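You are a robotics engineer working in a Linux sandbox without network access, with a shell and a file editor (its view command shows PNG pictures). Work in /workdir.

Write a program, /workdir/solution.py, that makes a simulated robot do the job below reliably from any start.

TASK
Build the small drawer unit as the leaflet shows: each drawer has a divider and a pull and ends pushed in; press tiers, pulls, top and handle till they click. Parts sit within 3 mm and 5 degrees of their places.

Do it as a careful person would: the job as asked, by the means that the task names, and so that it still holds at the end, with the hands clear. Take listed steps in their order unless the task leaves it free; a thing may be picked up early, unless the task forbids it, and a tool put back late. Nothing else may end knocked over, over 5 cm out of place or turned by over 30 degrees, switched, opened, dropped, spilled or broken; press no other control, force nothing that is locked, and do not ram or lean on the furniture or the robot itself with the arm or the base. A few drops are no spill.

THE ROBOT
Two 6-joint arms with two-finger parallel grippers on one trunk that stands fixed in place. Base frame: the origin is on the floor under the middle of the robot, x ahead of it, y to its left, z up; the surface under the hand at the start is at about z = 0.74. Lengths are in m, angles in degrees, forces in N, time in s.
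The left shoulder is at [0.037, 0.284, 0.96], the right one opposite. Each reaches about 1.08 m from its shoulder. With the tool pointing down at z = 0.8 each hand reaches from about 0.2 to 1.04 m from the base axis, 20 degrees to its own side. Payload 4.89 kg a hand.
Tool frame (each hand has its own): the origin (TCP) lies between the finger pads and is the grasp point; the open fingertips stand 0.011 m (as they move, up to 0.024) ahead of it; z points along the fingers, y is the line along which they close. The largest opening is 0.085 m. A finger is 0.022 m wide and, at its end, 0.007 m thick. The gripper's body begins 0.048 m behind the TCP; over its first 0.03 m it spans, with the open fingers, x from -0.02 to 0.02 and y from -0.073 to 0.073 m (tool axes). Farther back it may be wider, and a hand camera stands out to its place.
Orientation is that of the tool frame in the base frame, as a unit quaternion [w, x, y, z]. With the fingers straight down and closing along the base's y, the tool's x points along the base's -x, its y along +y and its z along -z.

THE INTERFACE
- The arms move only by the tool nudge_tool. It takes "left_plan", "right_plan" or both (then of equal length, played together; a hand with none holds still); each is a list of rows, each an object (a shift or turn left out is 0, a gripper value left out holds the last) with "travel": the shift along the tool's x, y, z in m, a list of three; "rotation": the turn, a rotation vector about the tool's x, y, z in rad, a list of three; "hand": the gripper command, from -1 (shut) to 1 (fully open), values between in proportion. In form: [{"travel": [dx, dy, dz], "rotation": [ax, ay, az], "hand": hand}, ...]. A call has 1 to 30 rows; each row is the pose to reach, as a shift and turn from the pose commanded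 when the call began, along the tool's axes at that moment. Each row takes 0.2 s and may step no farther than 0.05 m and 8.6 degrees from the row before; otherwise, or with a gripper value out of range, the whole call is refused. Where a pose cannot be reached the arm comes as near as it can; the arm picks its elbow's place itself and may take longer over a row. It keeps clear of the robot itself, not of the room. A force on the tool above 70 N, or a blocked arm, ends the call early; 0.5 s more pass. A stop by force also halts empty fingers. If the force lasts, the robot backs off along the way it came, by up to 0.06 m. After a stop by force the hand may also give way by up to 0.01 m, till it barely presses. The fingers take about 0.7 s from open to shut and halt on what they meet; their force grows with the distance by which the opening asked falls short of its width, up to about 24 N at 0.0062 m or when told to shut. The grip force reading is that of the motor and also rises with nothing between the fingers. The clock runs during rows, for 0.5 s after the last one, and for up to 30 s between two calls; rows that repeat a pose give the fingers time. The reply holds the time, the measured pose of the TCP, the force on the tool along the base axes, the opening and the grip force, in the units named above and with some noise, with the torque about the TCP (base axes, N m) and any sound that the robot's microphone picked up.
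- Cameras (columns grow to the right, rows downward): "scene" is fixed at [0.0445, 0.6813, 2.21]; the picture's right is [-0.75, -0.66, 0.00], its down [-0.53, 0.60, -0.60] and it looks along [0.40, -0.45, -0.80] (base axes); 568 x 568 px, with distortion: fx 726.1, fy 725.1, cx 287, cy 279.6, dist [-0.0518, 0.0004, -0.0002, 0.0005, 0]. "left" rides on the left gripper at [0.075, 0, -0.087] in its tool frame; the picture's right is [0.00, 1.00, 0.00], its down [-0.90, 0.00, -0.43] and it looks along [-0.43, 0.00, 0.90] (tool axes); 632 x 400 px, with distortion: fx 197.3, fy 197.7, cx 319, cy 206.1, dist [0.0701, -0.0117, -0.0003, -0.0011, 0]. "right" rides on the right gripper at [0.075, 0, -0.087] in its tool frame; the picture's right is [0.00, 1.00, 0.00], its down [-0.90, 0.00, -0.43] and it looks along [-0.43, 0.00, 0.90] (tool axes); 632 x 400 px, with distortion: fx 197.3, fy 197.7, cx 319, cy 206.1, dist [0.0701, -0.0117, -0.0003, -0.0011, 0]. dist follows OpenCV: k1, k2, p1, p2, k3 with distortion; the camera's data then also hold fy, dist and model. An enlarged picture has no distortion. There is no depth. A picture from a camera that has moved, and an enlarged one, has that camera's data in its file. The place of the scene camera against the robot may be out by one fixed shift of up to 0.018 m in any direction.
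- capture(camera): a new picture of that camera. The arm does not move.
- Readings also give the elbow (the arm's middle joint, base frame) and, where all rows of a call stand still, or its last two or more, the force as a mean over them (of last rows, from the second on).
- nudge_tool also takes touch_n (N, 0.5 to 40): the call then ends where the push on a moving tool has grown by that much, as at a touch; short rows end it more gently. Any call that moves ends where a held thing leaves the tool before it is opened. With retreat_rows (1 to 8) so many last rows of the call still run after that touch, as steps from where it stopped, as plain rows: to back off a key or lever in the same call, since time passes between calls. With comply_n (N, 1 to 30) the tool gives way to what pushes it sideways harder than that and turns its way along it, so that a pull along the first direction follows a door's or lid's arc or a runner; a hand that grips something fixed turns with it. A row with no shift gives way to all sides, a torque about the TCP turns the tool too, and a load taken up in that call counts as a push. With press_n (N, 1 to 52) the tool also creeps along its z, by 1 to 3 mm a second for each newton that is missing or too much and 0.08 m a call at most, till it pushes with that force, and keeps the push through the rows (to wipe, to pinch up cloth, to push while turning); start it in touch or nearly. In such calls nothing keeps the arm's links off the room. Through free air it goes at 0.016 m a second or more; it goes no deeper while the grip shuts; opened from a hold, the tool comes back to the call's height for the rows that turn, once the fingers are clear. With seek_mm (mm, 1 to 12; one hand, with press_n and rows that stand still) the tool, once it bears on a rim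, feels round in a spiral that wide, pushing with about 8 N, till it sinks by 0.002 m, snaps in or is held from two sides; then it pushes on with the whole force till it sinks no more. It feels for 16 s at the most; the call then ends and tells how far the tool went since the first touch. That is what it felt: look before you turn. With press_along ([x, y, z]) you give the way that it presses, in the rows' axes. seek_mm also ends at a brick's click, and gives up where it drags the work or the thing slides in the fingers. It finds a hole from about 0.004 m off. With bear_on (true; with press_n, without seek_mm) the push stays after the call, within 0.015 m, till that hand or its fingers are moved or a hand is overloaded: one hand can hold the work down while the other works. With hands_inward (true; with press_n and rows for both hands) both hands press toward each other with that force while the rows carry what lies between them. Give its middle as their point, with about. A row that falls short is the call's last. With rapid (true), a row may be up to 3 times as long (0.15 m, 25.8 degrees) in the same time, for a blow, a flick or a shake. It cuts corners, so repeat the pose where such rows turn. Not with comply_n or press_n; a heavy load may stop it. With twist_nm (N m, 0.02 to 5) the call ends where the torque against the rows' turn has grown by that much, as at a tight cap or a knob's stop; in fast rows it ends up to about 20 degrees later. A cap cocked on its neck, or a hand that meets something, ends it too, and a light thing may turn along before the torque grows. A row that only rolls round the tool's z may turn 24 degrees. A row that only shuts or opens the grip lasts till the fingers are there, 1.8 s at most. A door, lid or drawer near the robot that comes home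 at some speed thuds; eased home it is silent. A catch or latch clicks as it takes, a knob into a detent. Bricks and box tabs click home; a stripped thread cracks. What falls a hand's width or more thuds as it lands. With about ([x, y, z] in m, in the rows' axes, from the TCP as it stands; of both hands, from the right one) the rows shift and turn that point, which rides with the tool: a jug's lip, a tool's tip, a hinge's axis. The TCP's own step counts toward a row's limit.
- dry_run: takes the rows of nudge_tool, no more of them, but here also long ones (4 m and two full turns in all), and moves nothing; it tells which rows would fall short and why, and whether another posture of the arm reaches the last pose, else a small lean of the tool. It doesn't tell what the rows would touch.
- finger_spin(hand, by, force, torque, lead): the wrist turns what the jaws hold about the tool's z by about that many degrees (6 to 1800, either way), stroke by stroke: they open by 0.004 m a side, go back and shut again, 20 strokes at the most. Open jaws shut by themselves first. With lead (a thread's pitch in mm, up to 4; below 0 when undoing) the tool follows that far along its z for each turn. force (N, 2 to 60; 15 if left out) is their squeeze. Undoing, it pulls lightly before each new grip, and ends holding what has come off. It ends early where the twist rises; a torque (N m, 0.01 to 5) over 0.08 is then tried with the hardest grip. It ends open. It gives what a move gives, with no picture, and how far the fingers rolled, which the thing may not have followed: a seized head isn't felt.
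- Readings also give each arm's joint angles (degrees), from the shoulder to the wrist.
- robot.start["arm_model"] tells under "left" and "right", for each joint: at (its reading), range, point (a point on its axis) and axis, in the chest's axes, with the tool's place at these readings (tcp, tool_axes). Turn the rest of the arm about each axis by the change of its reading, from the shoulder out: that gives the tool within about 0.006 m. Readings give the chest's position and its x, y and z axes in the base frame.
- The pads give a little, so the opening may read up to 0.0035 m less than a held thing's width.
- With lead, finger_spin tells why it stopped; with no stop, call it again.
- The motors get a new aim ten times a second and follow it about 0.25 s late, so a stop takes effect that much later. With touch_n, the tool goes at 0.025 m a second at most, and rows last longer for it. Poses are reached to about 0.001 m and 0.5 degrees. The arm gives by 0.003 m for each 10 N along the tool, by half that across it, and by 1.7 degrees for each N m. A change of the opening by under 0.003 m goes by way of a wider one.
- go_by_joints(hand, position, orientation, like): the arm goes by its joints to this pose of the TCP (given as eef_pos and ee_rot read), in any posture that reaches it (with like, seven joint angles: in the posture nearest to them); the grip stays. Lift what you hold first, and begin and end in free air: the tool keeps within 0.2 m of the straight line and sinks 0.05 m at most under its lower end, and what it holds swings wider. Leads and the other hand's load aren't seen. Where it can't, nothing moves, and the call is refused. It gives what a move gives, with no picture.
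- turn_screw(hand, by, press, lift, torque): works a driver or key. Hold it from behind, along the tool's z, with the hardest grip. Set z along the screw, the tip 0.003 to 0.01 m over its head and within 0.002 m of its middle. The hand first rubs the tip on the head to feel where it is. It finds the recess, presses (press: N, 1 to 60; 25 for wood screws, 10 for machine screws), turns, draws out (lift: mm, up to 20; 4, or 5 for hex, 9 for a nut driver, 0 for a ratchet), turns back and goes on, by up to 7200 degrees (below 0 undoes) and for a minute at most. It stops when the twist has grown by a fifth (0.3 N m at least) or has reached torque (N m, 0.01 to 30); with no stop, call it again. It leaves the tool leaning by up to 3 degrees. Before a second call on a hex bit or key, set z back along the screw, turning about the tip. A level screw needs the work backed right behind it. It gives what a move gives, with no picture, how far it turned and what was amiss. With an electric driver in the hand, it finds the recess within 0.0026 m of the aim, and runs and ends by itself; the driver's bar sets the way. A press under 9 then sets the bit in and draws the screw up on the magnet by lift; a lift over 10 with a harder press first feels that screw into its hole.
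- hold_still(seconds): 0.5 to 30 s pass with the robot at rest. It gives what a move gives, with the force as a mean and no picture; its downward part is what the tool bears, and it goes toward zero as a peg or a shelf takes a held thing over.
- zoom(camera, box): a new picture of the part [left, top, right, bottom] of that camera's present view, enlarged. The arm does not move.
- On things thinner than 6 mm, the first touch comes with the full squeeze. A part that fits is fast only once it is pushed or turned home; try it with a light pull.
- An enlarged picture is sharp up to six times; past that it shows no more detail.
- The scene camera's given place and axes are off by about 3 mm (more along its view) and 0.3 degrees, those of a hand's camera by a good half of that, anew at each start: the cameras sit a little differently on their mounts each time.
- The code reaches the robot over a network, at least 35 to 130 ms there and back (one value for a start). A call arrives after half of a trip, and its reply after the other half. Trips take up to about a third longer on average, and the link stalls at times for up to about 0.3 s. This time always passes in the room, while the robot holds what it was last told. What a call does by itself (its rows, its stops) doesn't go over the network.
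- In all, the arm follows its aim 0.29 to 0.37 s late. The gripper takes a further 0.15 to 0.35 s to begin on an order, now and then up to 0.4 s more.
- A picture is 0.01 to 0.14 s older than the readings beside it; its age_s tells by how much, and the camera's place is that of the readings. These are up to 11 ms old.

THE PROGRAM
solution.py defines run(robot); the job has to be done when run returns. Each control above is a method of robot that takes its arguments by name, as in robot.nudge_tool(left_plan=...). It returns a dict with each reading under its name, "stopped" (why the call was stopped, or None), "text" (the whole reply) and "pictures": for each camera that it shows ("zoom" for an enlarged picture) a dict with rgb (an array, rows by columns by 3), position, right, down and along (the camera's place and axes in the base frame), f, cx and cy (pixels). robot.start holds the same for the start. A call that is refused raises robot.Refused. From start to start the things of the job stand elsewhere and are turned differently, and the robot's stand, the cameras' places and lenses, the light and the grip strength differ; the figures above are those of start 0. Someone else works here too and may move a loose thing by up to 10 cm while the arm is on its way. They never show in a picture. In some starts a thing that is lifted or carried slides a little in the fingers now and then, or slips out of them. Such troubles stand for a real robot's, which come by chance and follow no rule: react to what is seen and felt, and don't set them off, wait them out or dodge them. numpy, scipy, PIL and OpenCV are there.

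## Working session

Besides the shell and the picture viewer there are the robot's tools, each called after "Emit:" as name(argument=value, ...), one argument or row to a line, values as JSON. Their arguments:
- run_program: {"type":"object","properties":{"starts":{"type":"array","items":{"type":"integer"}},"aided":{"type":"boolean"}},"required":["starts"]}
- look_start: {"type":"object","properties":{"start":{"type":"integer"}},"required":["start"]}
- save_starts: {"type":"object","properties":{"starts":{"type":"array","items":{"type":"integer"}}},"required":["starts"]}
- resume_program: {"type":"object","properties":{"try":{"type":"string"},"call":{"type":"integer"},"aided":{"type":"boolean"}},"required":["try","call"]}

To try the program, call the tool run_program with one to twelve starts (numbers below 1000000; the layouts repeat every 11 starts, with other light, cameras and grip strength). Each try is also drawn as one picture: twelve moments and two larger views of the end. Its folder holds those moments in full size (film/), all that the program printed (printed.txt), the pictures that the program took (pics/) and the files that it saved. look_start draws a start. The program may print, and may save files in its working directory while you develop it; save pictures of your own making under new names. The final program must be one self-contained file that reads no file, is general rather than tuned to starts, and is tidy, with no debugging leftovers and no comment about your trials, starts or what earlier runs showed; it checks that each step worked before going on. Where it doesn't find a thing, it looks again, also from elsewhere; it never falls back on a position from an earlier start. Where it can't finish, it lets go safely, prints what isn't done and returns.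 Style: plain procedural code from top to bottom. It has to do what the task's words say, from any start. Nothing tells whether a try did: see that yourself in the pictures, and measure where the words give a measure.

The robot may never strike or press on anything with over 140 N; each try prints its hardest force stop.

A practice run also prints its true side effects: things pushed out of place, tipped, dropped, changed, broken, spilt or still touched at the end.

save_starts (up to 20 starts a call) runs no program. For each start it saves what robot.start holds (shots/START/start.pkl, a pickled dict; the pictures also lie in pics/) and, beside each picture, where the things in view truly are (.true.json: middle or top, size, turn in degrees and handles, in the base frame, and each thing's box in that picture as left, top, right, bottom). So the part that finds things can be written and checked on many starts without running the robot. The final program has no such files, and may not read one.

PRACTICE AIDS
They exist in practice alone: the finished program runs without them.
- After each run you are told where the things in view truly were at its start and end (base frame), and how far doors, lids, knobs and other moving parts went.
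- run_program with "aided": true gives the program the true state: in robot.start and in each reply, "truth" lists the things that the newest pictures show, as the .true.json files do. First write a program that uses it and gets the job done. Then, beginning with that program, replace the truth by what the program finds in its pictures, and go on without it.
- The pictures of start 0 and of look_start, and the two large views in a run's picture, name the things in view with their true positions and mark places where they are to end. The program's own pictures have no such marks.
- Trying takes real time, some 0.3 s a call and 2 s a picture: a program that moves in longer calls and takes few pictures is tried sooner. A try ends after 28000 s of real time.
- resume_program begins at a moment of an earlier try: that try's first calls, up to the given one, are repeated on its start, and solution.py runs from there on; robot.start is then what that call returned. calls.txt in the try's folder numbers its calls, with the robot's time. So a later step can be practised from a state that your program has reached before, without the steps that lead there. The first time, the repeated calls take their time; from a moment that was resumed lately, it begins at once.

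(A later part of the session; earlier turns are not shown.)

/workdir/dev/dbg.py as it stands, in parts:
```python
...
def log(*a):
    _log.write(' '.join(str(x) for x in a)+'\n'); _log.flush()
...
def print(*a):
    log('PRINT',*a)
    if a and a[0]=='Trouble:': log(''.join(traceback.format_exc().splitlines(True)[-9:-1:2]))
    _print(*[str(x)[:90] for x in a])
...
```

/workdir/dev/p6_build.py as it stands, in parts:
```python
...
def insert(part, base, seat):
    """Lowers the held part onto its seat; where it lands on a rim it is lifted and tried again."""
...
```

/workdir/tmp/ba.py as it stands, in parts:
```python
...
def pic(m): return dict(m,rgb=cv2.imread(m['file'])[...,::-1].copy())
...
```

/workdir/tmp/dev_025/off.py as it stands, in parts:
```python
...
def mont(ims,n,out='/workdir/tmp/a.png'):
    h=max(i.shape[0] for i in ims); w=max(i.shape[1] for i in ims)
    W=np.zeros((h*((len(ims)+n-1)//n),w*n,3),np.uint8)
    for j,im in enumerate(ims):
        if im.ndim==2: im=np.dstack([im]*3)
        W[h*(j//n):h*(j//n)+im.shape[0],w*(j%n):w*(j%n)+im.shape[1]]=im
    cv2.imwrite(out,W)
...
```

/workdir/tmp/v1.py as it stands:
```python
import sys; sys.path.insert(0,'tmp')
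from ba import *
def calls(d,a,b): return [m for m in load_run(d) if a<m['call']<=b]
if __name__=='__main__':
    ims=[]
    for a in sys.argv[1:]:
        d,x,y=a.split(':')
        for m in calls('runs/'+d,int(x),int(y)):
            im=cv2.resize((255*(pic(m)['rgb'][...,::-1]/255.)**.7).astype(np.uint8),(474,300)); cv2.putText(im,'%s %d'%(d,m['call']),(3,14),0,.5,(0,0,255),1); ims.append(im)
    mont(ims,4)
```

View /workdir/tmp/a.png

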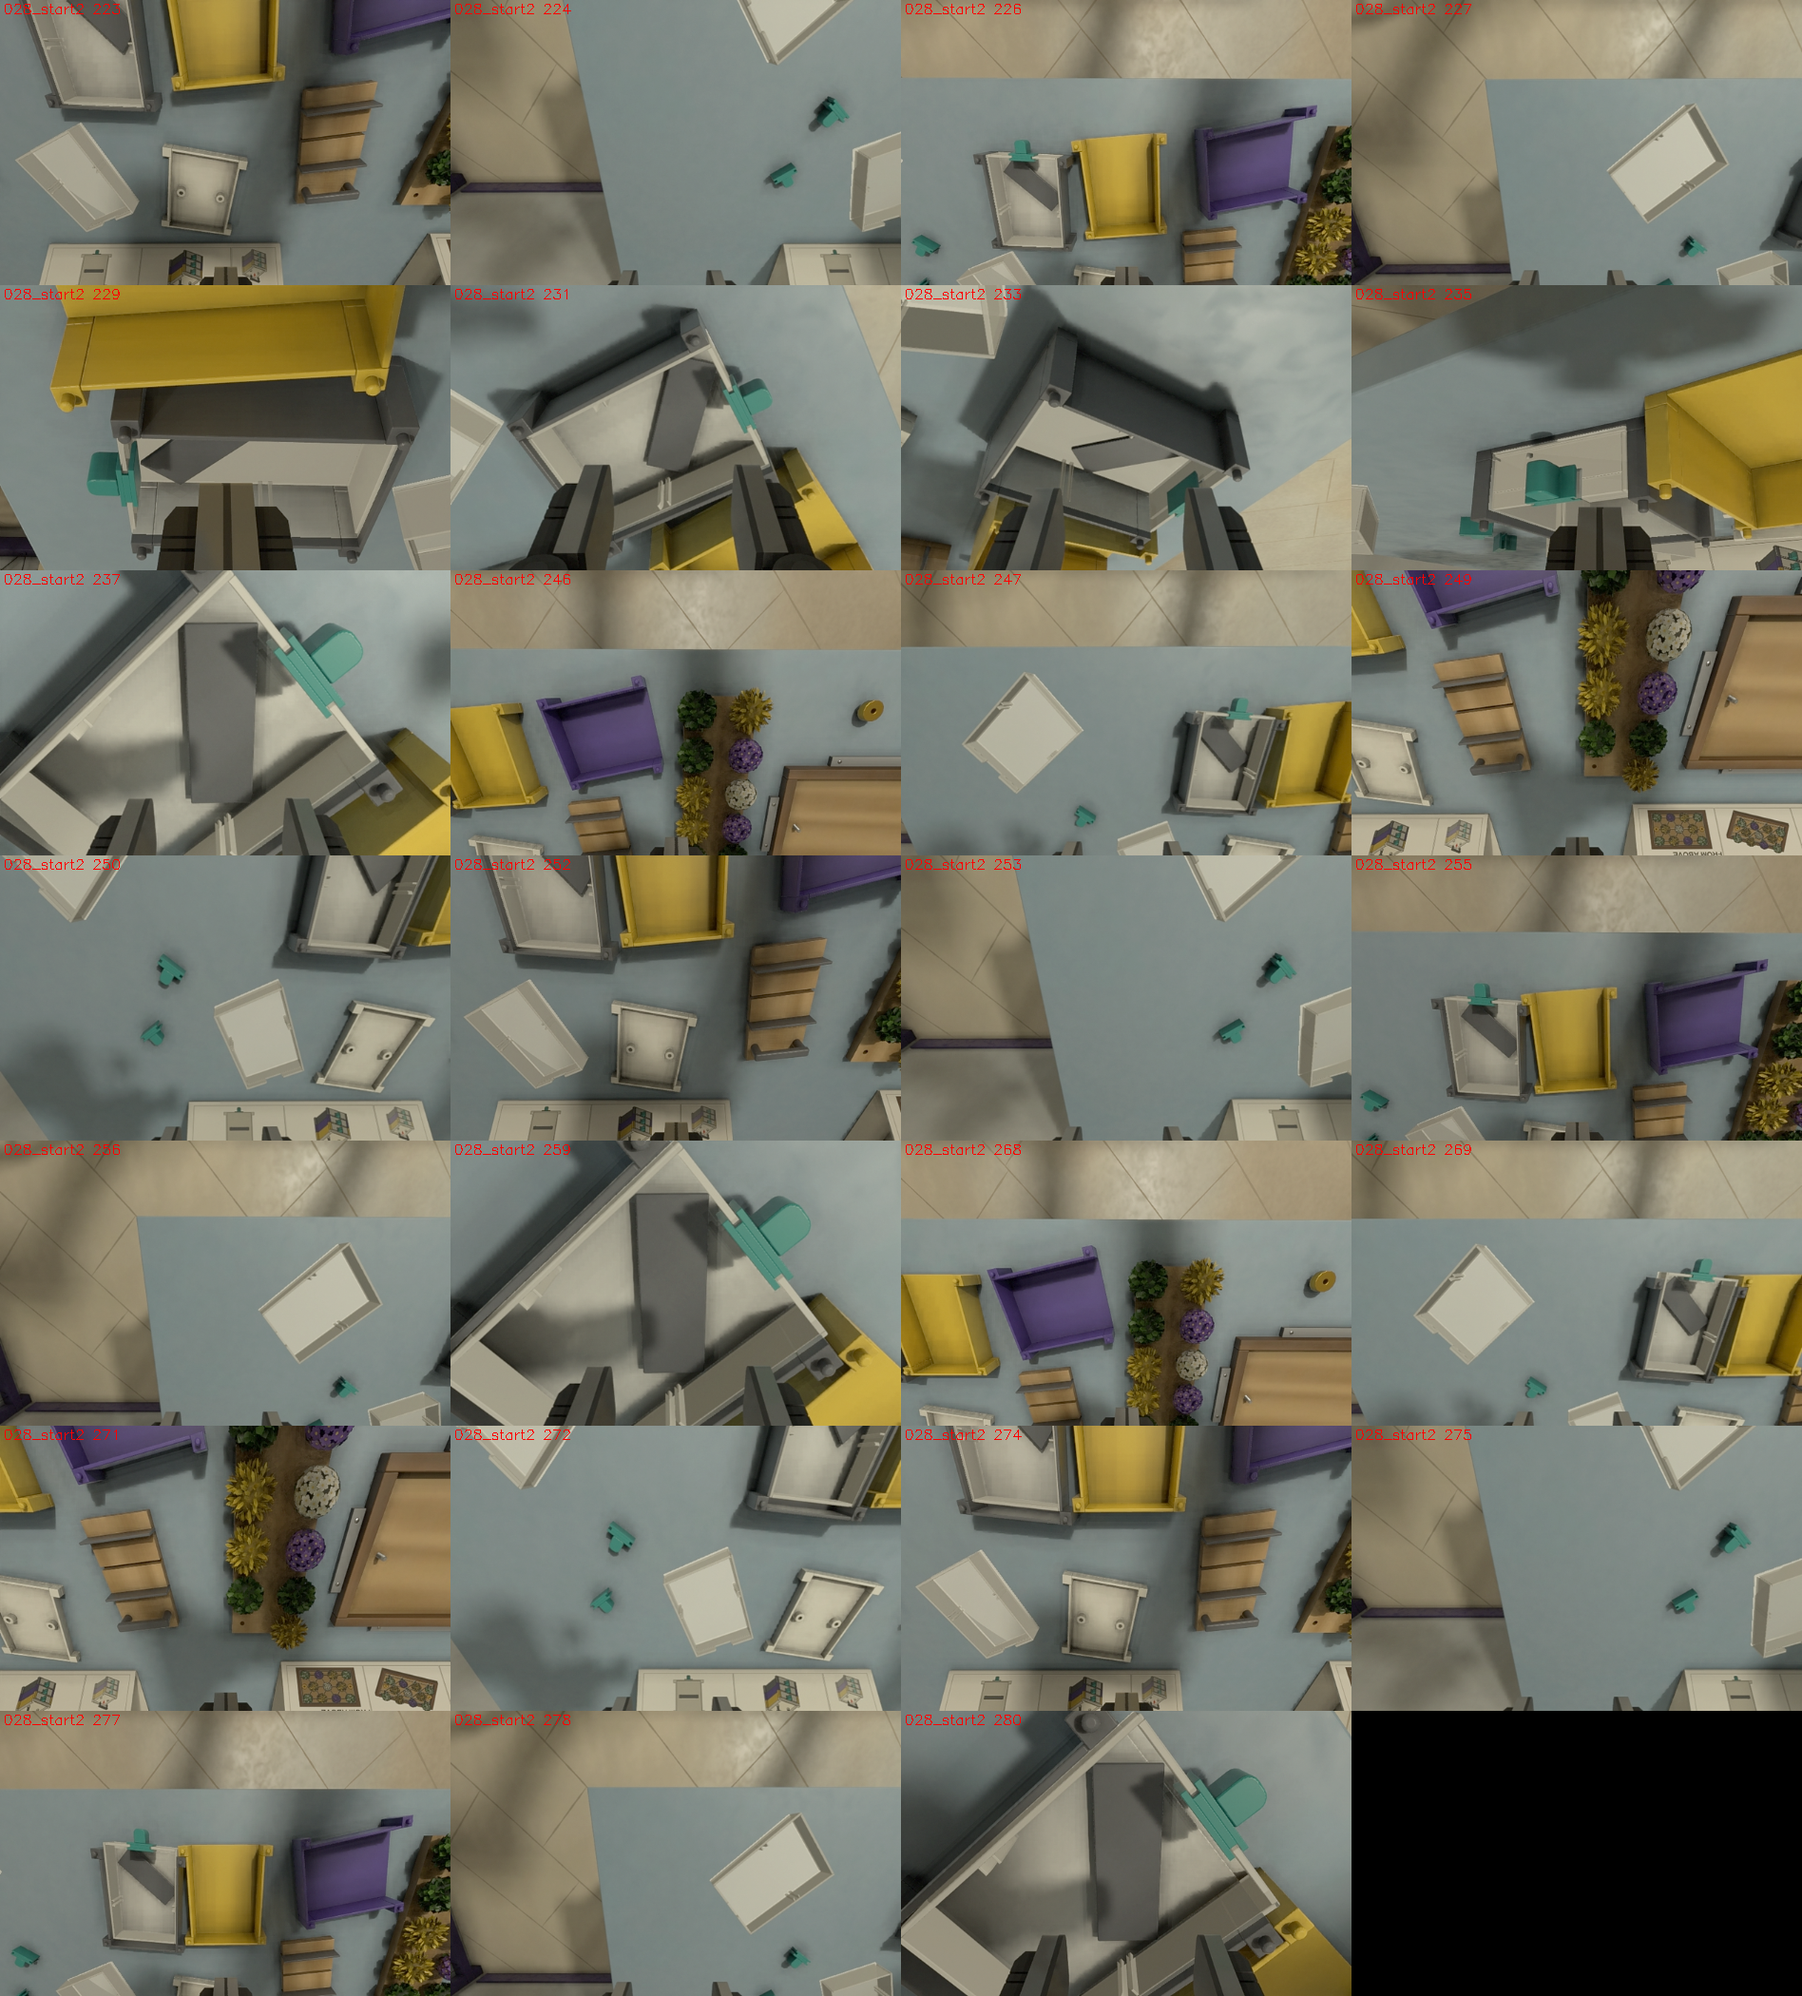

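```bash
cd /workdir && awk '/== state 207/,/== state 289/' runs/028_start14/log.txt | grep -v "likely_spots\|fit_freely\|== state\|  fit" | cut -c1-170 | head -120; python - <<'E'
import sys; sys.path.insert(0,'tmp')
from v1 import *
ims=[]
for m in calls('runs/028_start14',200,289):
    if m['call'] in (201,203,205,207,214,216,218,220,228,230,232,234,242,244,246,248,255,257,259,261,268,270,272,274,281,283,285,287,289):
        im=cv2.resize((255*(pic(m)['rgb'][...,::-1]/255.)**.7).astype(np.uint8),(474,300)); cv2.putText(im,'%d'%(m['call']),(3,14),0,.5,(0,0,255),1); ims.append(im)
mont(ims[:20],4)
E
```

```text
>> recognise ([735.0, 50.0, 798.0], [([735.0, 56.0, 808.0], -103.0, 86), ([713.0, 54.0, 761.0], -92.0, 0)])
<< recognise ([735.2, 56.3, 808.1], 'up', [-0.38, 0.92, 0.06], 'drawer 2')
<< hunt ([735.2, 56.3, 808.1], 'up', [-0.38, 0.92, 0.06], 'yaw', -124, 'TRUE', [([735.0, 56.0, 808.0], -103.0, 86), ([713.0, 54.0, 761.0], -92.0, 0)])
>> advance divider
>> tug ('divider 1', [-45.0, 0.0, 0.0])
<< tug False
>> drag ('divider 1', [-45.0, 0.0, 0.0])
#208 t546.8 r[6] [735.6, 55.2, 907.5] F[0.8, 0.6, 0.4] o0.0   
#209 t550.0 r[8] [735.1, 56.4, 845.1] F[0.1, 0.1, -0.1] o0.0 {'touch_n': 4}  
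#210 t552.8 r[17] [734.5, 56.6, 838.4] F[-0.9, -0.2, 1.4] o0.0 {'touch_n': 3} STOP:stopped in row 11 (right hand): the force on the tool changed by as much as was asked; 
#211 t556.7 r[16] [690.2, 56.5, 837.7] F[0.1, -0.4, -0.3] o0.0 {'touch_n': 10}  
#212 t559.4 r[10] [689.5, 56.5, 906.7] F[-0.1, -0.3, 0.6] o0.0   
<< drag True
#213 t562.4 r[6] [758.0, -60.7, 958.2] F[-0.2, -0.4, -0.7] o0.0   
#215 t566.6 l[5] [623.0, 171.6, 957.9] F[0.0, 0.2, 0.0] o0.0   
#217 t572.6 l[15] [573.1, -10.1, 957.5] F[0.0, -0.1, 0.0] o0.0   
#219 t580.1 l[24] [757.4, 171.9, 959.6] F[-0.2, -0.6, -0.1] o0.0   
>> recognise ([690.0, 56.0, 808.0], [([735.0, 56.0, 808.0], -104.0, 90), ([713.0, 54.0, 761.0], -92.0, 0)])
<< recognise ([735.3, 56.3, 808.0], 'up', [-0.4, 0.92, 0.01], 'drawer 2')
>> advance divider
>> tug ('divider 1', [-45.0, 0.0, 0.0])
<< tug False
>> drag ('divider 1', [-45.0, 0.0, 0.0])
#221 t614.7 l[19] [600.8, 400.0, 1059.8] F[-0.4, -0.2, 0.6] o0.0   
#222 t616.6 r[6] [736.2, 56.5, 906.3] F[-0.6, 0.6, 1.3] o0.0   
#223 t619.8 r[8] [735.3, 55.8, 844.7] F[-0.2, 0.1, 0.4] o0.0 {'touch_n': 4}  
#224 t622.4 r[16] [735.3, 55.9, 838.0] F[0.1, -0.8, 1.4] o0.0 {'touch_n': 3} STOP:stopped in row 10 (right hand): the force on the tool changed by as much as was asked; t
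#225 t626.4 r[16] [689.3, 56.6, 837.8] F[0.7, -0.1, 0.1] o0.0 {'touch_n': 10}  
#226 t629.1 r[10] [690.1, 56.0, 907.1] F[0.1, -0.2, -0.4] o0.0   
<< drag True
#227 t632.0 r[6] [756.5, -61.0, 958.7] F[0.1, 1.0, -0.3] o0.0   
#229 t637.1 l[10] [661.7, 107.0, 1001.8] F[0.1, 0.1, 1.0] o0.0   
#231 t642.6 l[15] [574.8, -10.1, 957.3] F[0.2, -0.2, -0.3] o0.0   
#233 t649.7 l[24] [756.9, 172.8, 957.1] F[0.3, 0.1, 0.0] o0.0   
>> recognise ([690.0, 56.0, 808.0], [([735.0, 56.0, 809.0], -104.0, 90), ([713.0, 54.0, 761.0], -92.0, 0)])
<< recognise ([735.2, 56.6, 807.9], 'up', [-0.4, 0.92, 0.02], 'drawer 2')
>> advance divider
>> tug ('divider 1', [-8.0, 0.0, 0.0])
<< tug False
>> drag ('divider 1', [-8.0, 0.0, 0.0])
#235 t684.3 l[19] [598.7, 399.9, 1060.2] F[0.8, -0.2, -0.3] o0.0   
#236 t686.2 r[6] [735.5, 57.6, 905.2] F[-0.6, 0.4, 0.5] o0.0   
#237 t689.4 r[8] [735.0, 56.4, 845.1] F[-0.5, -0.1, -0.1] o0.0 {'touch_n': 4}  
#238 t692.4 r[17] [735.0, 56.0, 838.2] F[-0.1, -0.6, 1.2] o0.0 {'touch_n': 3} STOP:stopped in row 12 (right hand): the force on the tool changed by as much as was asked; 
#239 t693.7 r[3] [727.2, 56.3, 837.3] F[1.0, -0.4, 1.6] o0.0 {'touch_n': 10}  
#240 t696.4 r[10] [727.8, 55.9, 906.7] F[0.6, 0.7, -0.1] o0.0   
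<< drag True
#241 t699.1 r[6] [794.4, -59.7, 956.7] F[-0.1, 0.1, 0.2] o0.0   
#243 t703.4 l[10] [609.2, 125.2, 957.6] F[0.7, -0.1, 0.6] o0.0   
#245 t709.0 l[15] [793.7, 172.5, 958.9] F[0.1, -0.7, -0.8] o0.0   
#247 t714.9 r[16] [573.1, -31.6, 903.0] F[0.9, -0.3, -0.5] o0.0   
>> recognise ([727.0, 57.0, 808.0], [([734.0, 57.0, 809.0], -104.0, 90), ([713.0, 54.0, 761.0], -92.0, 0)])
<< recognise ([735.0, 57.0, 808.3], 'up', [-0.4, 0.91, 0.02], 'drawer 2')
>> advance divider
>> tug ('divider 1', [-28.0, 0.0, 0.0])
<< tug False
>> drag ('divider 1', [-28.0, 0.0, 0.0])
#249 t746.9 l[6] [736.6, 56.3, 907.2] F[0.4, -0.1, -0.8] o0.0   
#250 t750.1 l[8] [735.0, 56.6, 845.2] F[-0.8, -0.8, -0.1] o0.0 {'touch_n': 4}  
#251 t752.9 l[16] [735.4, 57.3, 837.9] F[0.1, -0.1, 0.5] o0.0 {'touch_n': 3} STOP:stopped in row 11 (left hand): the force on the tool changed by as much as was asked; th
#252 t755.7 l[10] [707.4, 56.6, 837.2] F[-0.1, 0.4, 0.9] o0.0 {'touch_n': 10}  
#253 t758.4 l[10] [706.2, 56.7, 907.2] F[-1.1, -0.5, 0.7] o0.0   
<< drag True
#254 t761.8 l[8] [705.5, 190.7, 958.8] F[-0.3, 1.1, -0.3] o0.0   
#256 t765.6 r[5] [590.3, -10.2, 959.0] F[0.4, 0.0, -0.2] o0.0   
#258 t770.9 r[15] [775.4, -60.7, 958.3] F[0.4, -1.1, -0.1] o0.0   
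#260 t775.9 l[11] [590.0, 124.0, 958.3] F[0.2, 0.1, 0.6] o0.0   
>> recognise ([707.0, 57.0, 808.0], [([740.0, 53.0, 792.0], -91.0, 90), ([713.0, 54.0, 761.0], -92.0, 0)])
<< recognise ([740.7, 53.5, 791.2], 'up', [0.0, 1.0, 0.04], 'drawer 2')
>> advance divider
>> tug ('divider 1', [-45.0, 0.0, 0.0])
<< tug False
>> drag ('divider 1', [-45.0, 0.0, 0.0])
#262 t807.9 r[6] [740.4, 54.8, 885.2] F[-0.7, -0.1, -0.5] o0.0   
#263 t811.1 r[8] [741.1, 54.4, 824.3] F[-0.4, 0.4, 0.1] o0.0 {'touch_n': 4}  
#264 t814.0 r[16] [741.0, 53.6, 816.9] F[-0.5, 0.3, 0.5] o0.0 {'touch_n': 3} STOP:stopped in row 11 (right hand): the force on the tool changed by as much as was asked; t
#265 t817.9 r[16] [695.3, 53.9, 817.0] F[1.0, -0.6, 2.0] o0.0 {'touch_n': 10}  
#266 t820.6 r[10] [696.0, 53.8, 886.7] F[-0.3, -0.5, -0.5] o0.0   
<< drag True
#267 t823.3 r[6] [762.8, -63.4, 940.1] F[0.6, -1.2, -0.3] o0.0   
#269 t827.2 l[7] [627.6, 170.0, 941.2] F[-0.2, 0.4, 0.1] o0.0   
#271 t832.4 r[11] [627.9, -63.0, 942.2] F[0.2, -0.5, -0.8] o0.0   
#273 t837.3 l[11] [762.6, 168.8, 941.2] F[-0.1, 0.1, -0.2] o0.0   
>> recognise ([696.0, 53.0, 791.0], [([714.0, 54.0, 792.0], -92.0, 90), ([713.0, 54.0, 761.0], -92.0, 0)])
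<< recognise ([745.2, 52.7, 808.5], 'up', [-0.0, 0.01, 1.0], 'drawer 2')
>> advance divider
>> tug ('divider 1', [-16.0, 0.0, 0.0])
<< tug False
>> drag ('divider 1', [-16.0, 0.0, 0.0])
#275 t868.4 l[6] [744.0, 52.1, 916.1] F[0.2, -0.6, -0.5] o0.0   
#276 t871.6 l[8] [745.0, 53.2, 855.9] F[-0.7, -0.5, 0.3] o0.0 {'touch_n': 4}  
#277 t874.6 l[17] [745.8, 52.8, 847.0] F[0.4, -0.5, 1.2] o0.0 {'touch_n': 3} STOP:stopped in row 12 (left hand): the force on the tool changed by as much as was asked; th
#278 t876.5 l[6] [730.0, 52.1, 846.8] F[1.0, -0.9, 2.3] o0.0 {'touch_n': 10}  
#279 t879.3 l[10] [730.1, 52.9, 915.5] F[-0.4, 0.7, -0.1] o0.0   
<< drag True
#280 t881.9 l[6] [796.4, 169.4, 959.3] F[0.0, -0.3, 0.1] o0.0   
#282 t885.0 r[3] [661.2, -63.0, 958.0] F[0.0, 0.2, 0.6] o0.0   
#284 t890.6 r[15] [612.4, 119.9, 958.4] F[-1.2, -0.1, 0.7] o0.0   
#286 t897.6 r[23] [796.7, -63.1, 958.8] F[-1.2, 0.1, 0.4] o0.0   
>> recognise ([729.0, 53.0, 809.0], [([705.0, 53.0, 792.0], -92.0, 90), ([713.0, 54.0, 761.0], -92.0, 0)])
<< recognise ([705.0, 53.3, 791.1], 'up', [0.0, 1.0, 0.02], 'drawer 2')
>> advance divider
>> hand_over ('divider 1', 'left', [723.7, -33.7, 854.7, 39.07, -11.84, 19.23], [-10.0, 25.0, 15.0, 90.0, -0.0, -0.0], [28.3, 0.0, 39.7, -0.0, -165.0, -0.0])
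>> pick_up ('divider 1', 'left', 'tilt', 1, 'w', 30.0, [-10.0, 25.0, 15.0], 0.0)
#288 t915.1 l[8] [705.0, 42.3, 842.9] F[3.6, 2.1, 15.7] o42.8   
PRINT Trouble: the divider 1 has been moved
    r=f(*a,**k)
    pick_up(part, plan)
  File "solution.py", line 2228, in g
  File "solution.py", line 1564, in pick_up
```

View /workdir/tmp/a.png

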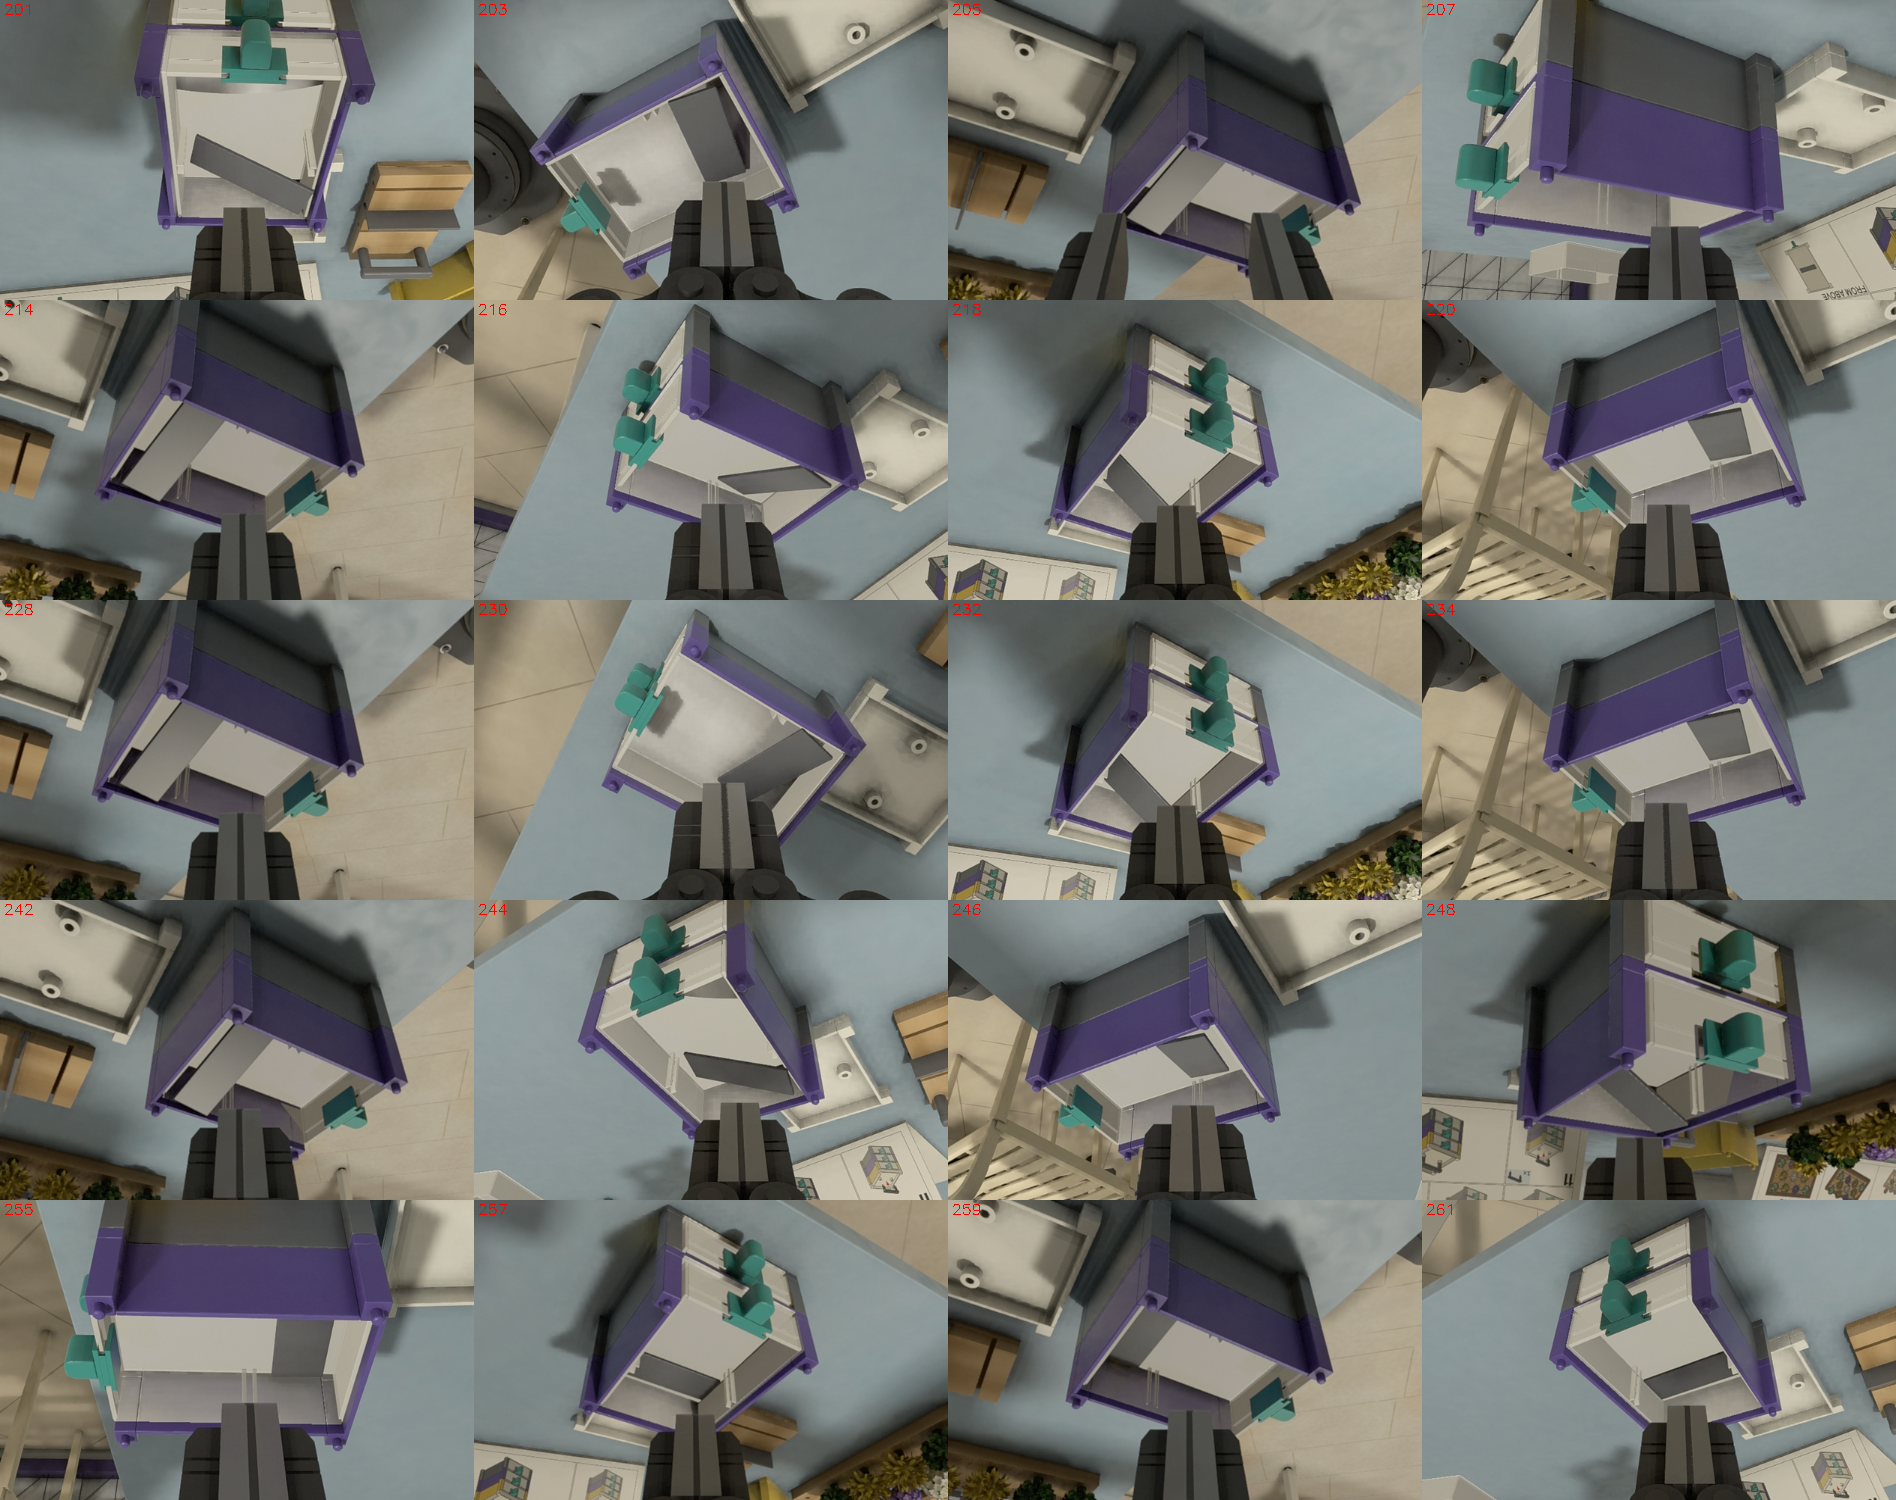

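```bash
cd /workdir && sed -n '/@5[0-9][0-9]/,$p' <(python tmp/sum.py 028_start4) | cut -c1-250 | head -30; grep -n "hand_over" runs/028_start*/log.txt | cut -c1-120 | head -30; python - <<'E'
import sys; sys.path.insert(0,'tmp')
from v1 import *
ims=[]
for m in calls('runs/028_start4',570,586)+calls('runs/028_start2',528,540):
    im=cv2.resize((255*(pic(m)['rgb'][...,::-1]/255.)**.7).astype(np.uint8),(632,400)); cv2.putText(im,'%d'%(m['call']),(3,14),0,.5,(0,0,255),1); ims.append(im)
print(len(ims))
mont(ims[-9:],3)
E
```

```text
@508 top tray [top tray l t5 w3] n0 e0.83 c0.91  !DROP top tray 0 !Trouble: the left hand was stopped on its way: the held thing left the tool
@517 take_stock None n0 e0.68 c0.85  lost['top tray', 'handle']
@561 top tray [top tray l t5 w3] n1 e0.74 c0.63  off[0.4, -0.4, 1.8, 0.22, -0.16, 0.13] PRESS snap ok
@586 handle n0   !Trouble: the fingers don't get at the handle
@586 take_stock None n0   lost[]
@600 handle n0   !Trouble: the fingers don't get at the handle
@600 take_stock None n0   lost[]
@614 handle n0   !Trouble: the fingers don't get at the handle
@614 take_stock None n0   lost[]
@628 handle n0   !Trouble: the fingers don't get at the handle
@628 take_stock None n0   lost[]
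@642 handle n0   !Trouble: the fingers don't get at the handle
@642 take_stock None n0   lost[]
@656 handle n0   !Trouble: the fingers don't get at the handle !Not done: handle, pushing the drawers in
runs/028_start10/log.txt:247:>> hand_over ('divider 3', 'left', [727.8, -167.6, 877.4, 28.03, 38.52, 40.99], [5.2, 17.9,
runs/028_start10/log.txt:268:>> hand_over ('divider 3', 'right', [721.6, 179.1, 860.4, 6.35, -3.88, 102.67], [-34.1, 0.0
runs/028_start10/log.txt:673:>> hand_over ('divider 2', 'right', [736.4, -115.2, 917.8, 88.64, -41.23, -102.26], [5.2, 1
runs/028_start10/log.txt:695:>> hand_over ('divider 2', 'left', [838.9, 33.6, 860.6, 12.27, -1.19, -90.09], [-34.1, 0.0,
runs/028_start10/log.txt:903:>> hand_over ('pull 3', 'right', [743.2, 4.8, 1024.6, -87.74, -53.6, -50.59], [0.0, -3.7, -
runs/028_start10/log.txt:945:>> hand_over ('divider 1', 'left', [813.4, -182.8, 889.2, 24.67, 76.4, -145.22], [10.0, -25
runs/028_start10/log.txt:1073:>> hand_over ('handle', 'right', [851.8, 102.5, 893.3, -16.09, 61.15, 166.5], [0.0, 22.3, 
runs/028_start10/log.txt:1100:>> hand_over ('handle', 'right', [739.5, 127.4, 895.1, 14.37, 56.32, 148.05], [-0.0, 22.3,
runs/028_start10/log.txt:1160:>> hand_over ('handle', 'right', [858.8, -153.4, 883.9, -8.98, 60.6, 161.16], [0.0, 22.3, 
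runs/028_start13/log.txt:754:>> hand_over ('divider 3', 'left', [778.5, 131.8, 892.3, -39.74, -69.62, 126.07], [-10.0, -
runs/028_start14/log.txt:484:>> hand_over ('divider 1', 'left', [723.7, -33.7, 854.7, 39.07, -11.84, 19.23], [-10.0, 25.
runs/028_start14/log.txt:660:>> hand_over ('divider 2', 'left', [803.3, -169.2, 902.2, -10.77, 37.04, -141.57], [-30.0, 
runs/028_start14/log.txt:796:>> hand_over ('handle', 'left', [717.9, -61.5, 885.7, -16.78, 68.12, -134.54], [0.0, -10.6,
runs/028_start2/log.txt:280:>> hand_over ('pull 3', 'right', [808.7, -153.8, 954.0, -17.86, 126.5, 85.54], [-5.7, 0.0, -
runs/028_start2/log.txt:397:>> hand_over ('divider 2', 'right', [780.1, -159.3, 886.2, -7.98, -73.88, -160.29], [-10.0, 
runs/028_start2/log.txt:439:>> hand_over ('divider 2', 'right', [869.7, -195.3, 854.1, 2.8, -79.48, -158.47], [-10.0, 25
runs/028_start2/log.txt:482:>> hand_over ('divider 2', 'left', [778.7, 66.2, 902.3, 31.64, -30.37, -26.74], [-10.0, 25.0
runs/028_start2/log.txt:885:>> hand_over ('divider 3', 'left', [866.1, 87.4, 906.9, -53.03, -71.04, 129.98], [30.0, -25.
runs/028_start3/log.txt:527:>> hand_over ('divider 3', 'left', [873.2, 112.7, 902.8, -79.2, -44.48, 120.91], [20.0, -25.
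runs/028_start4/log.txt:825:>> hand_over ('divider 3', 'left', [861.6, 2.0, 941.8, 38.27, -14.35, -9.67], [-30.0, 25.0, 
runs/028_start5/log.txt:426:>> hand_over ('divider 1', 'right', [719.9, 128.8, 852.9, -30.87, 9.15, 3.47], [-35.6, -20.8
runs/028_start5/log.txt:574:>> hand_over ('divider 2', 'left', [774.0, -140.0, 968.9, -20.41, 68.75, -137.33], [-20.0, -
runs/028_start9/log.txt:246:>> hand_over ('divider 3', 'right', [709.5, 135.2, 932.4, -42.04, -9.87, -87.35], [29.2, -16
runs/028_start9/log.txt:401:>> hand_over ('pull 3', 'right', [739.5, -160.6, 934.5, 0.93, -145.05, -100.3], [4.9, 0.0, -
runs/028_start9/log.txt:743:>> hand_over ('divider 2', 'left', [715.9, 132.1, 887.9, -11.95, -63.62, 143.14], [10.0, -25
7
```

View /workdir/tmp/a.png

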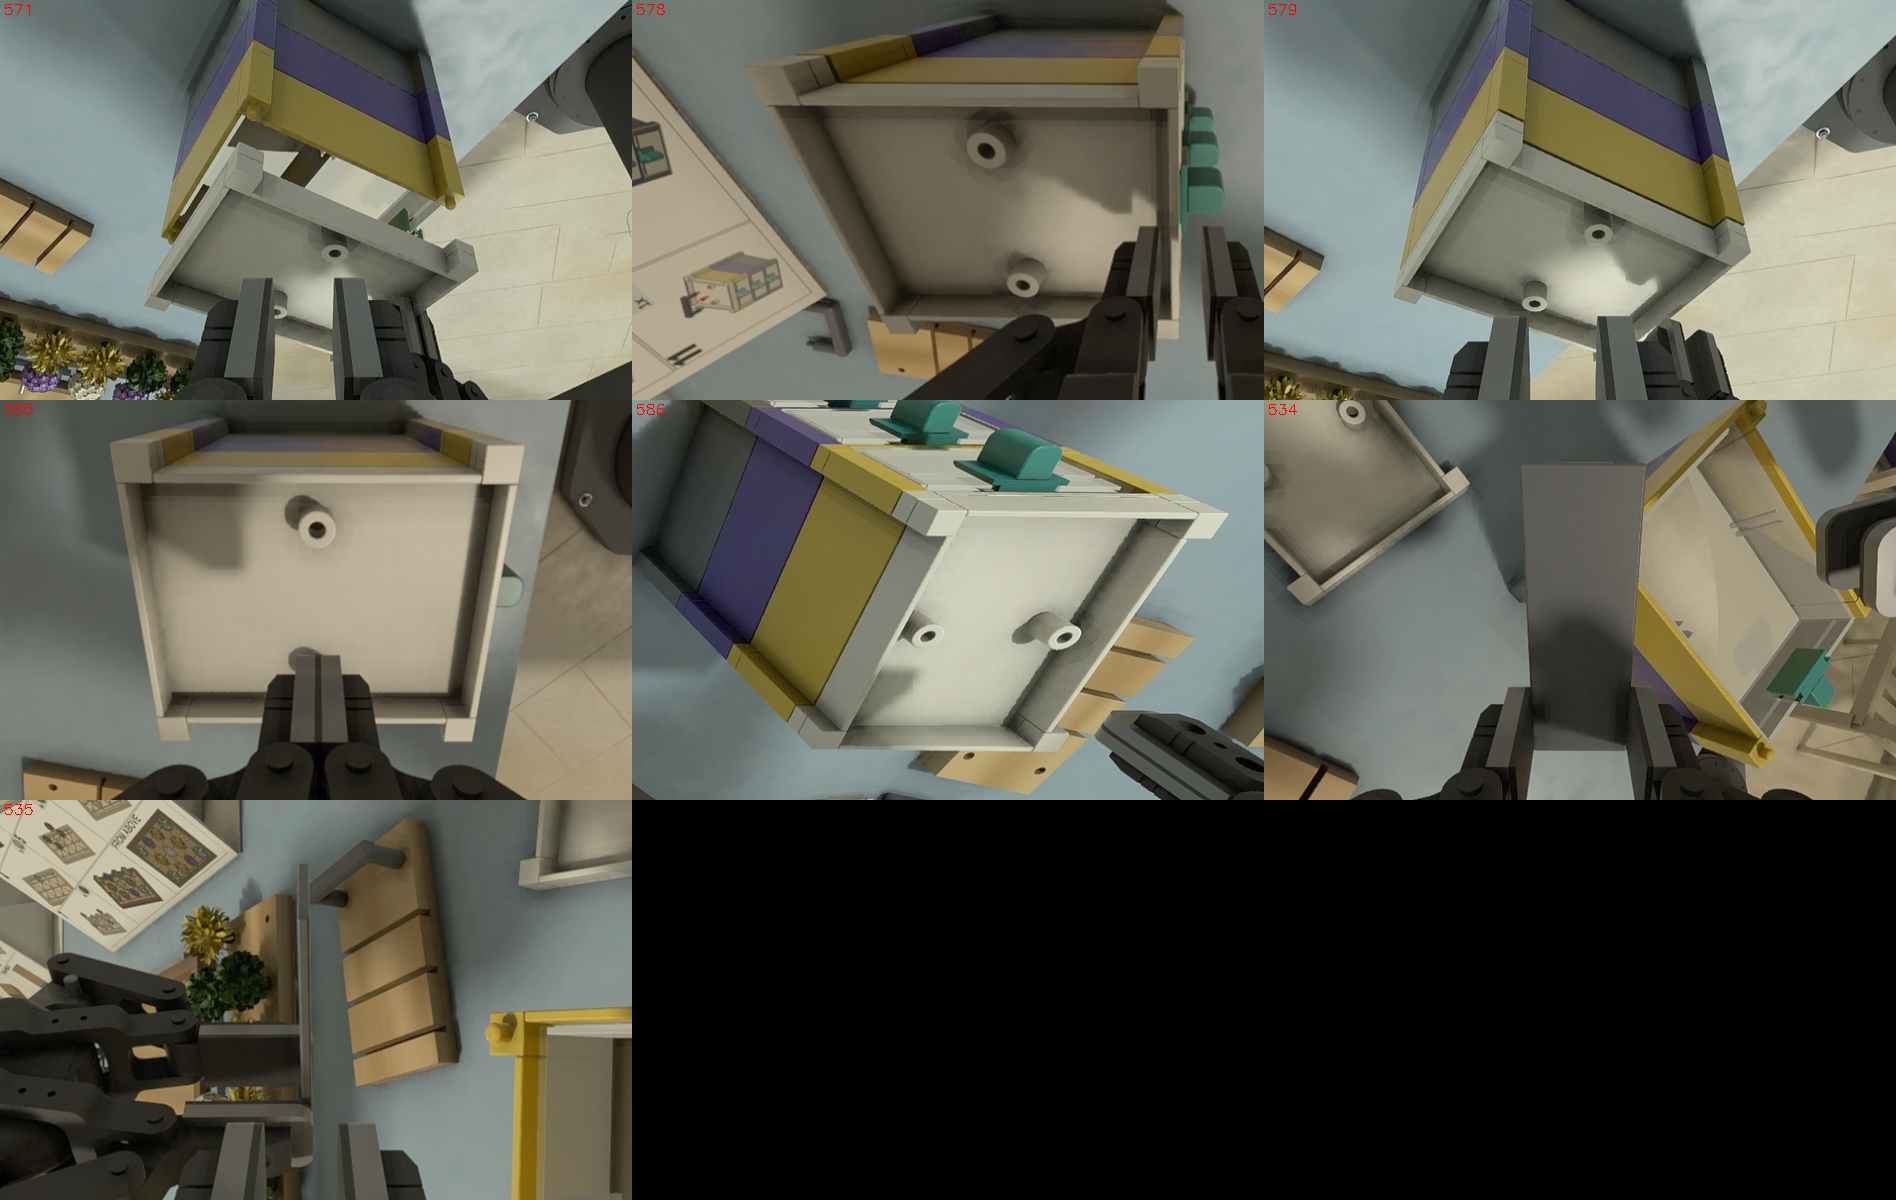

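```bash
cd /workdir && python - <<'E'
import glob,re
n=0
for d in sorted(glob.glob('runs/0*_start*')):
    try: L=open(d+'/log.txt').read().split('\n')
    except: continue
    if int(d.split('/')[1][:3])<12: continue
    drill=any('PRINT DROP' in l for l in L); n+=not drill
    last='';
    for i,l in enumerate(L):
        if l.startswith('>> pick_up'): last=l[11:60]; li=i
        if l.startswith('#') and ('left the tool' in l):
            prev=[x for x in L[li:i] if x.startswith('#')]
            nxt=next((x for x in L[i:i+400] if x.startswith('<< hunt')),'')
            m=re.search(r'\] \[([-\d., ]+)\]',l)
            print(d[5:],'drill' if drill else 'real',last.split(',')[0],len(prev),'calls after pick; at',m and m[1],'->',nxt[8:75])
print(n)
E
ls runs | cut -c1-3 | uniq -c | tr '\n' ' '
```

```text
021_start15 real ('purple tier' 4 calls after pick; at 709.0, 71.7, 855.1 -> 
021_start15 real ('drawer 1' 4 calls after pick; at 751.6, -87.1, 871.4 -> 
022_start25 real ('pull 3' 4 calls after pick; at 669.4, -201.3, 876.7 -> 
022_start25 real ('pull 1' 4 calls after pick; at 636.5, 19.0, 923.8 -> 
025_start15 real ('divider 3' 4 calls after pick; at 672.5, -32.1, 903.8 -> ([933.6, 211.3, 761.2], 'up', [-0.0, 0.02, 1.0], 'yaw', -105, 'TRUE
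025_start28 real ('grey tier' 5 calls after pick; at 744.7, -7.3, 848.2 -> ([733.3, 42.7, 764.1], 'up', [0.0, 0.0, 1.0], 'yaw', -96, 'TRUE', [
025_start30 real ('divider 1' 4 calls after pick; at 720.6, -0.8, 834.0 -> ([869.6, 133.9, 756.4], 'up', [-0.0, 1.0, 0.01], 'yaw', -99, 'TRUE'
025_start31 real ('pull 3' 4 calls after pick; at 834.9, -243.1, 852.5 -> ([858.0, -293.7, 751.3], 'up', [-0.01, -1.0, -0.03], 'yaw', 62, 'TR
025_start33 real ('pull 1' 4 calls after pick; at 774.7, -140.3, 861.7 -> ([877.6, -258.7, 749.2], 'up', [0.0, -0.01, 1.0], 'yaw', -77, 'TRUE
025_start36 real ('yellow tier' 3 calls after pick; at 626.9, 76.4, 849.5 -> ([666.6, 59.5, 763.9], 'up', [0.0, 0.0, 1.0], 'yaw', -16, 'TRUE', [
025_start36 real ('drawer 2' 5 calls after pick; at 782.9, -151.0, 860.3 -> ([793.2, -254.9, 757.9], 'up', [-0.0, -0.0, 1.0], 'yaw', 138, 'TRUE
025_start38 real ('drawer 1' 4 calls after pick; at 667.6, -68.2, 934.3 -> ([811.1, -177.3, 757.3], 'up', [0.01, 0.0, 1.0], 'yaw', -84, 'TRUE'
026_start28 real ('grey tier' 6 calls after pick; at 743.4, -7.4, 814.1 -> ([737.8, 40.3, 764.0], 'up', [0.0, 0.0, 1.0], 'yaw', -89, 'TRUE', [
027_start3 drill ('pull 2' 4 calls after pick; at 651.7, -101.7, 833.4 -> ([678.8, -260.1, 749.1], 'up', [0.0, -0.02, 1.0], 'yaw', -69, 'TRUE
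027_start3 drill ('top tray' 3 calls after pick; at 814.4, -149.1, 835.0 -> ([751.3, -148.4, 747.0], 'up', [-0.0, 0.0, 1.0], 'yaw', 90, 'TRUE',
027_start3 drill ('top tray' 4 calls after pick; at 688.4, -147.9, 835.5 -> ([748.1, -148.8, 747.3], 'up', [0.0, -0.0, 1.0], 'yaw', -91, 'TRUE'
027_start3 drill ('handle' 5 calls after pick; at 803.2, 109.2, 944.6 -> ([907.7, 154.9, 754.6], 'up', [-0.33, 0.91, 0.26], 'yaw', -91, 'TRU
027_start8 drill ('pull 2' 4 calls after pick; at 783.0, -136.3, 832.4 -> ([783.7, -136.8, 749.0], 'up', [0.0, -0.01, 1.0], 'yaw', -101, 'TRU
027_start8 drill ('top tray' 5 calls after pick; at 994.0, -77.8, 1046.1 -> ([1016.9, -16.5, 747.3], 'up', [0.0, 0.0, 1.0], 'yaw', 177, 'TRUE',
028_start10 drill ('drawer 1' 4 calls after pick; at 675.5, -154.2, 892.8 -> ([729.8, -253.8, 757.8], 'up', [-0.0, 0.0, 1.0], 'yaw', -155, 'TRUE
028_start10 drill ('divider 2' 3 calls after pick; at 864.3, 206.9, 842.6 -> ([865.0, 208.4, 761.1], 'up', [-0.0, 0.0, 1.0], 'yaw', -94, 'TRUE',
028_start10 drill ('handle' 3 calls after pick; at 712.2, -52.2, 912.6 -> 
028_start13 drill ('purple tier' 9 calls after pick; at 761.5, 84.4, 894.8 -> ([767.4, 22.5, 812.3], 'up', [-0.0, -0.06, 1.0], 'yaw', -91, 'TRUE'
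028_start9 drill ('grey tier' 4 calls after pick; at 881.5, -170.2, 844.5 -> ([878.2, -148.0, 764.4], 'up', [0.0, -0.0, 1.0], 'yaw', -76, 'TRUE'
028_start9 drill ('top tray' 4 calls after pick; at 704.5, 198.7, 832.8 -> ([696.6, 136.2, 747.9], 'up', [0.0, -0.0, 1.0], 'yaw', 1, 'TRUE', [
42
      1 002       1 003       1 004       1 005       1 006      11 007       1 008       1 009       1 010       1 011       1 012       1 013       1 014       1 015       1 016       2 017       2 018       1 019       2 020       6 021       8 022       4 023       4 024      12 025       4 026       8 027       8 028 
```

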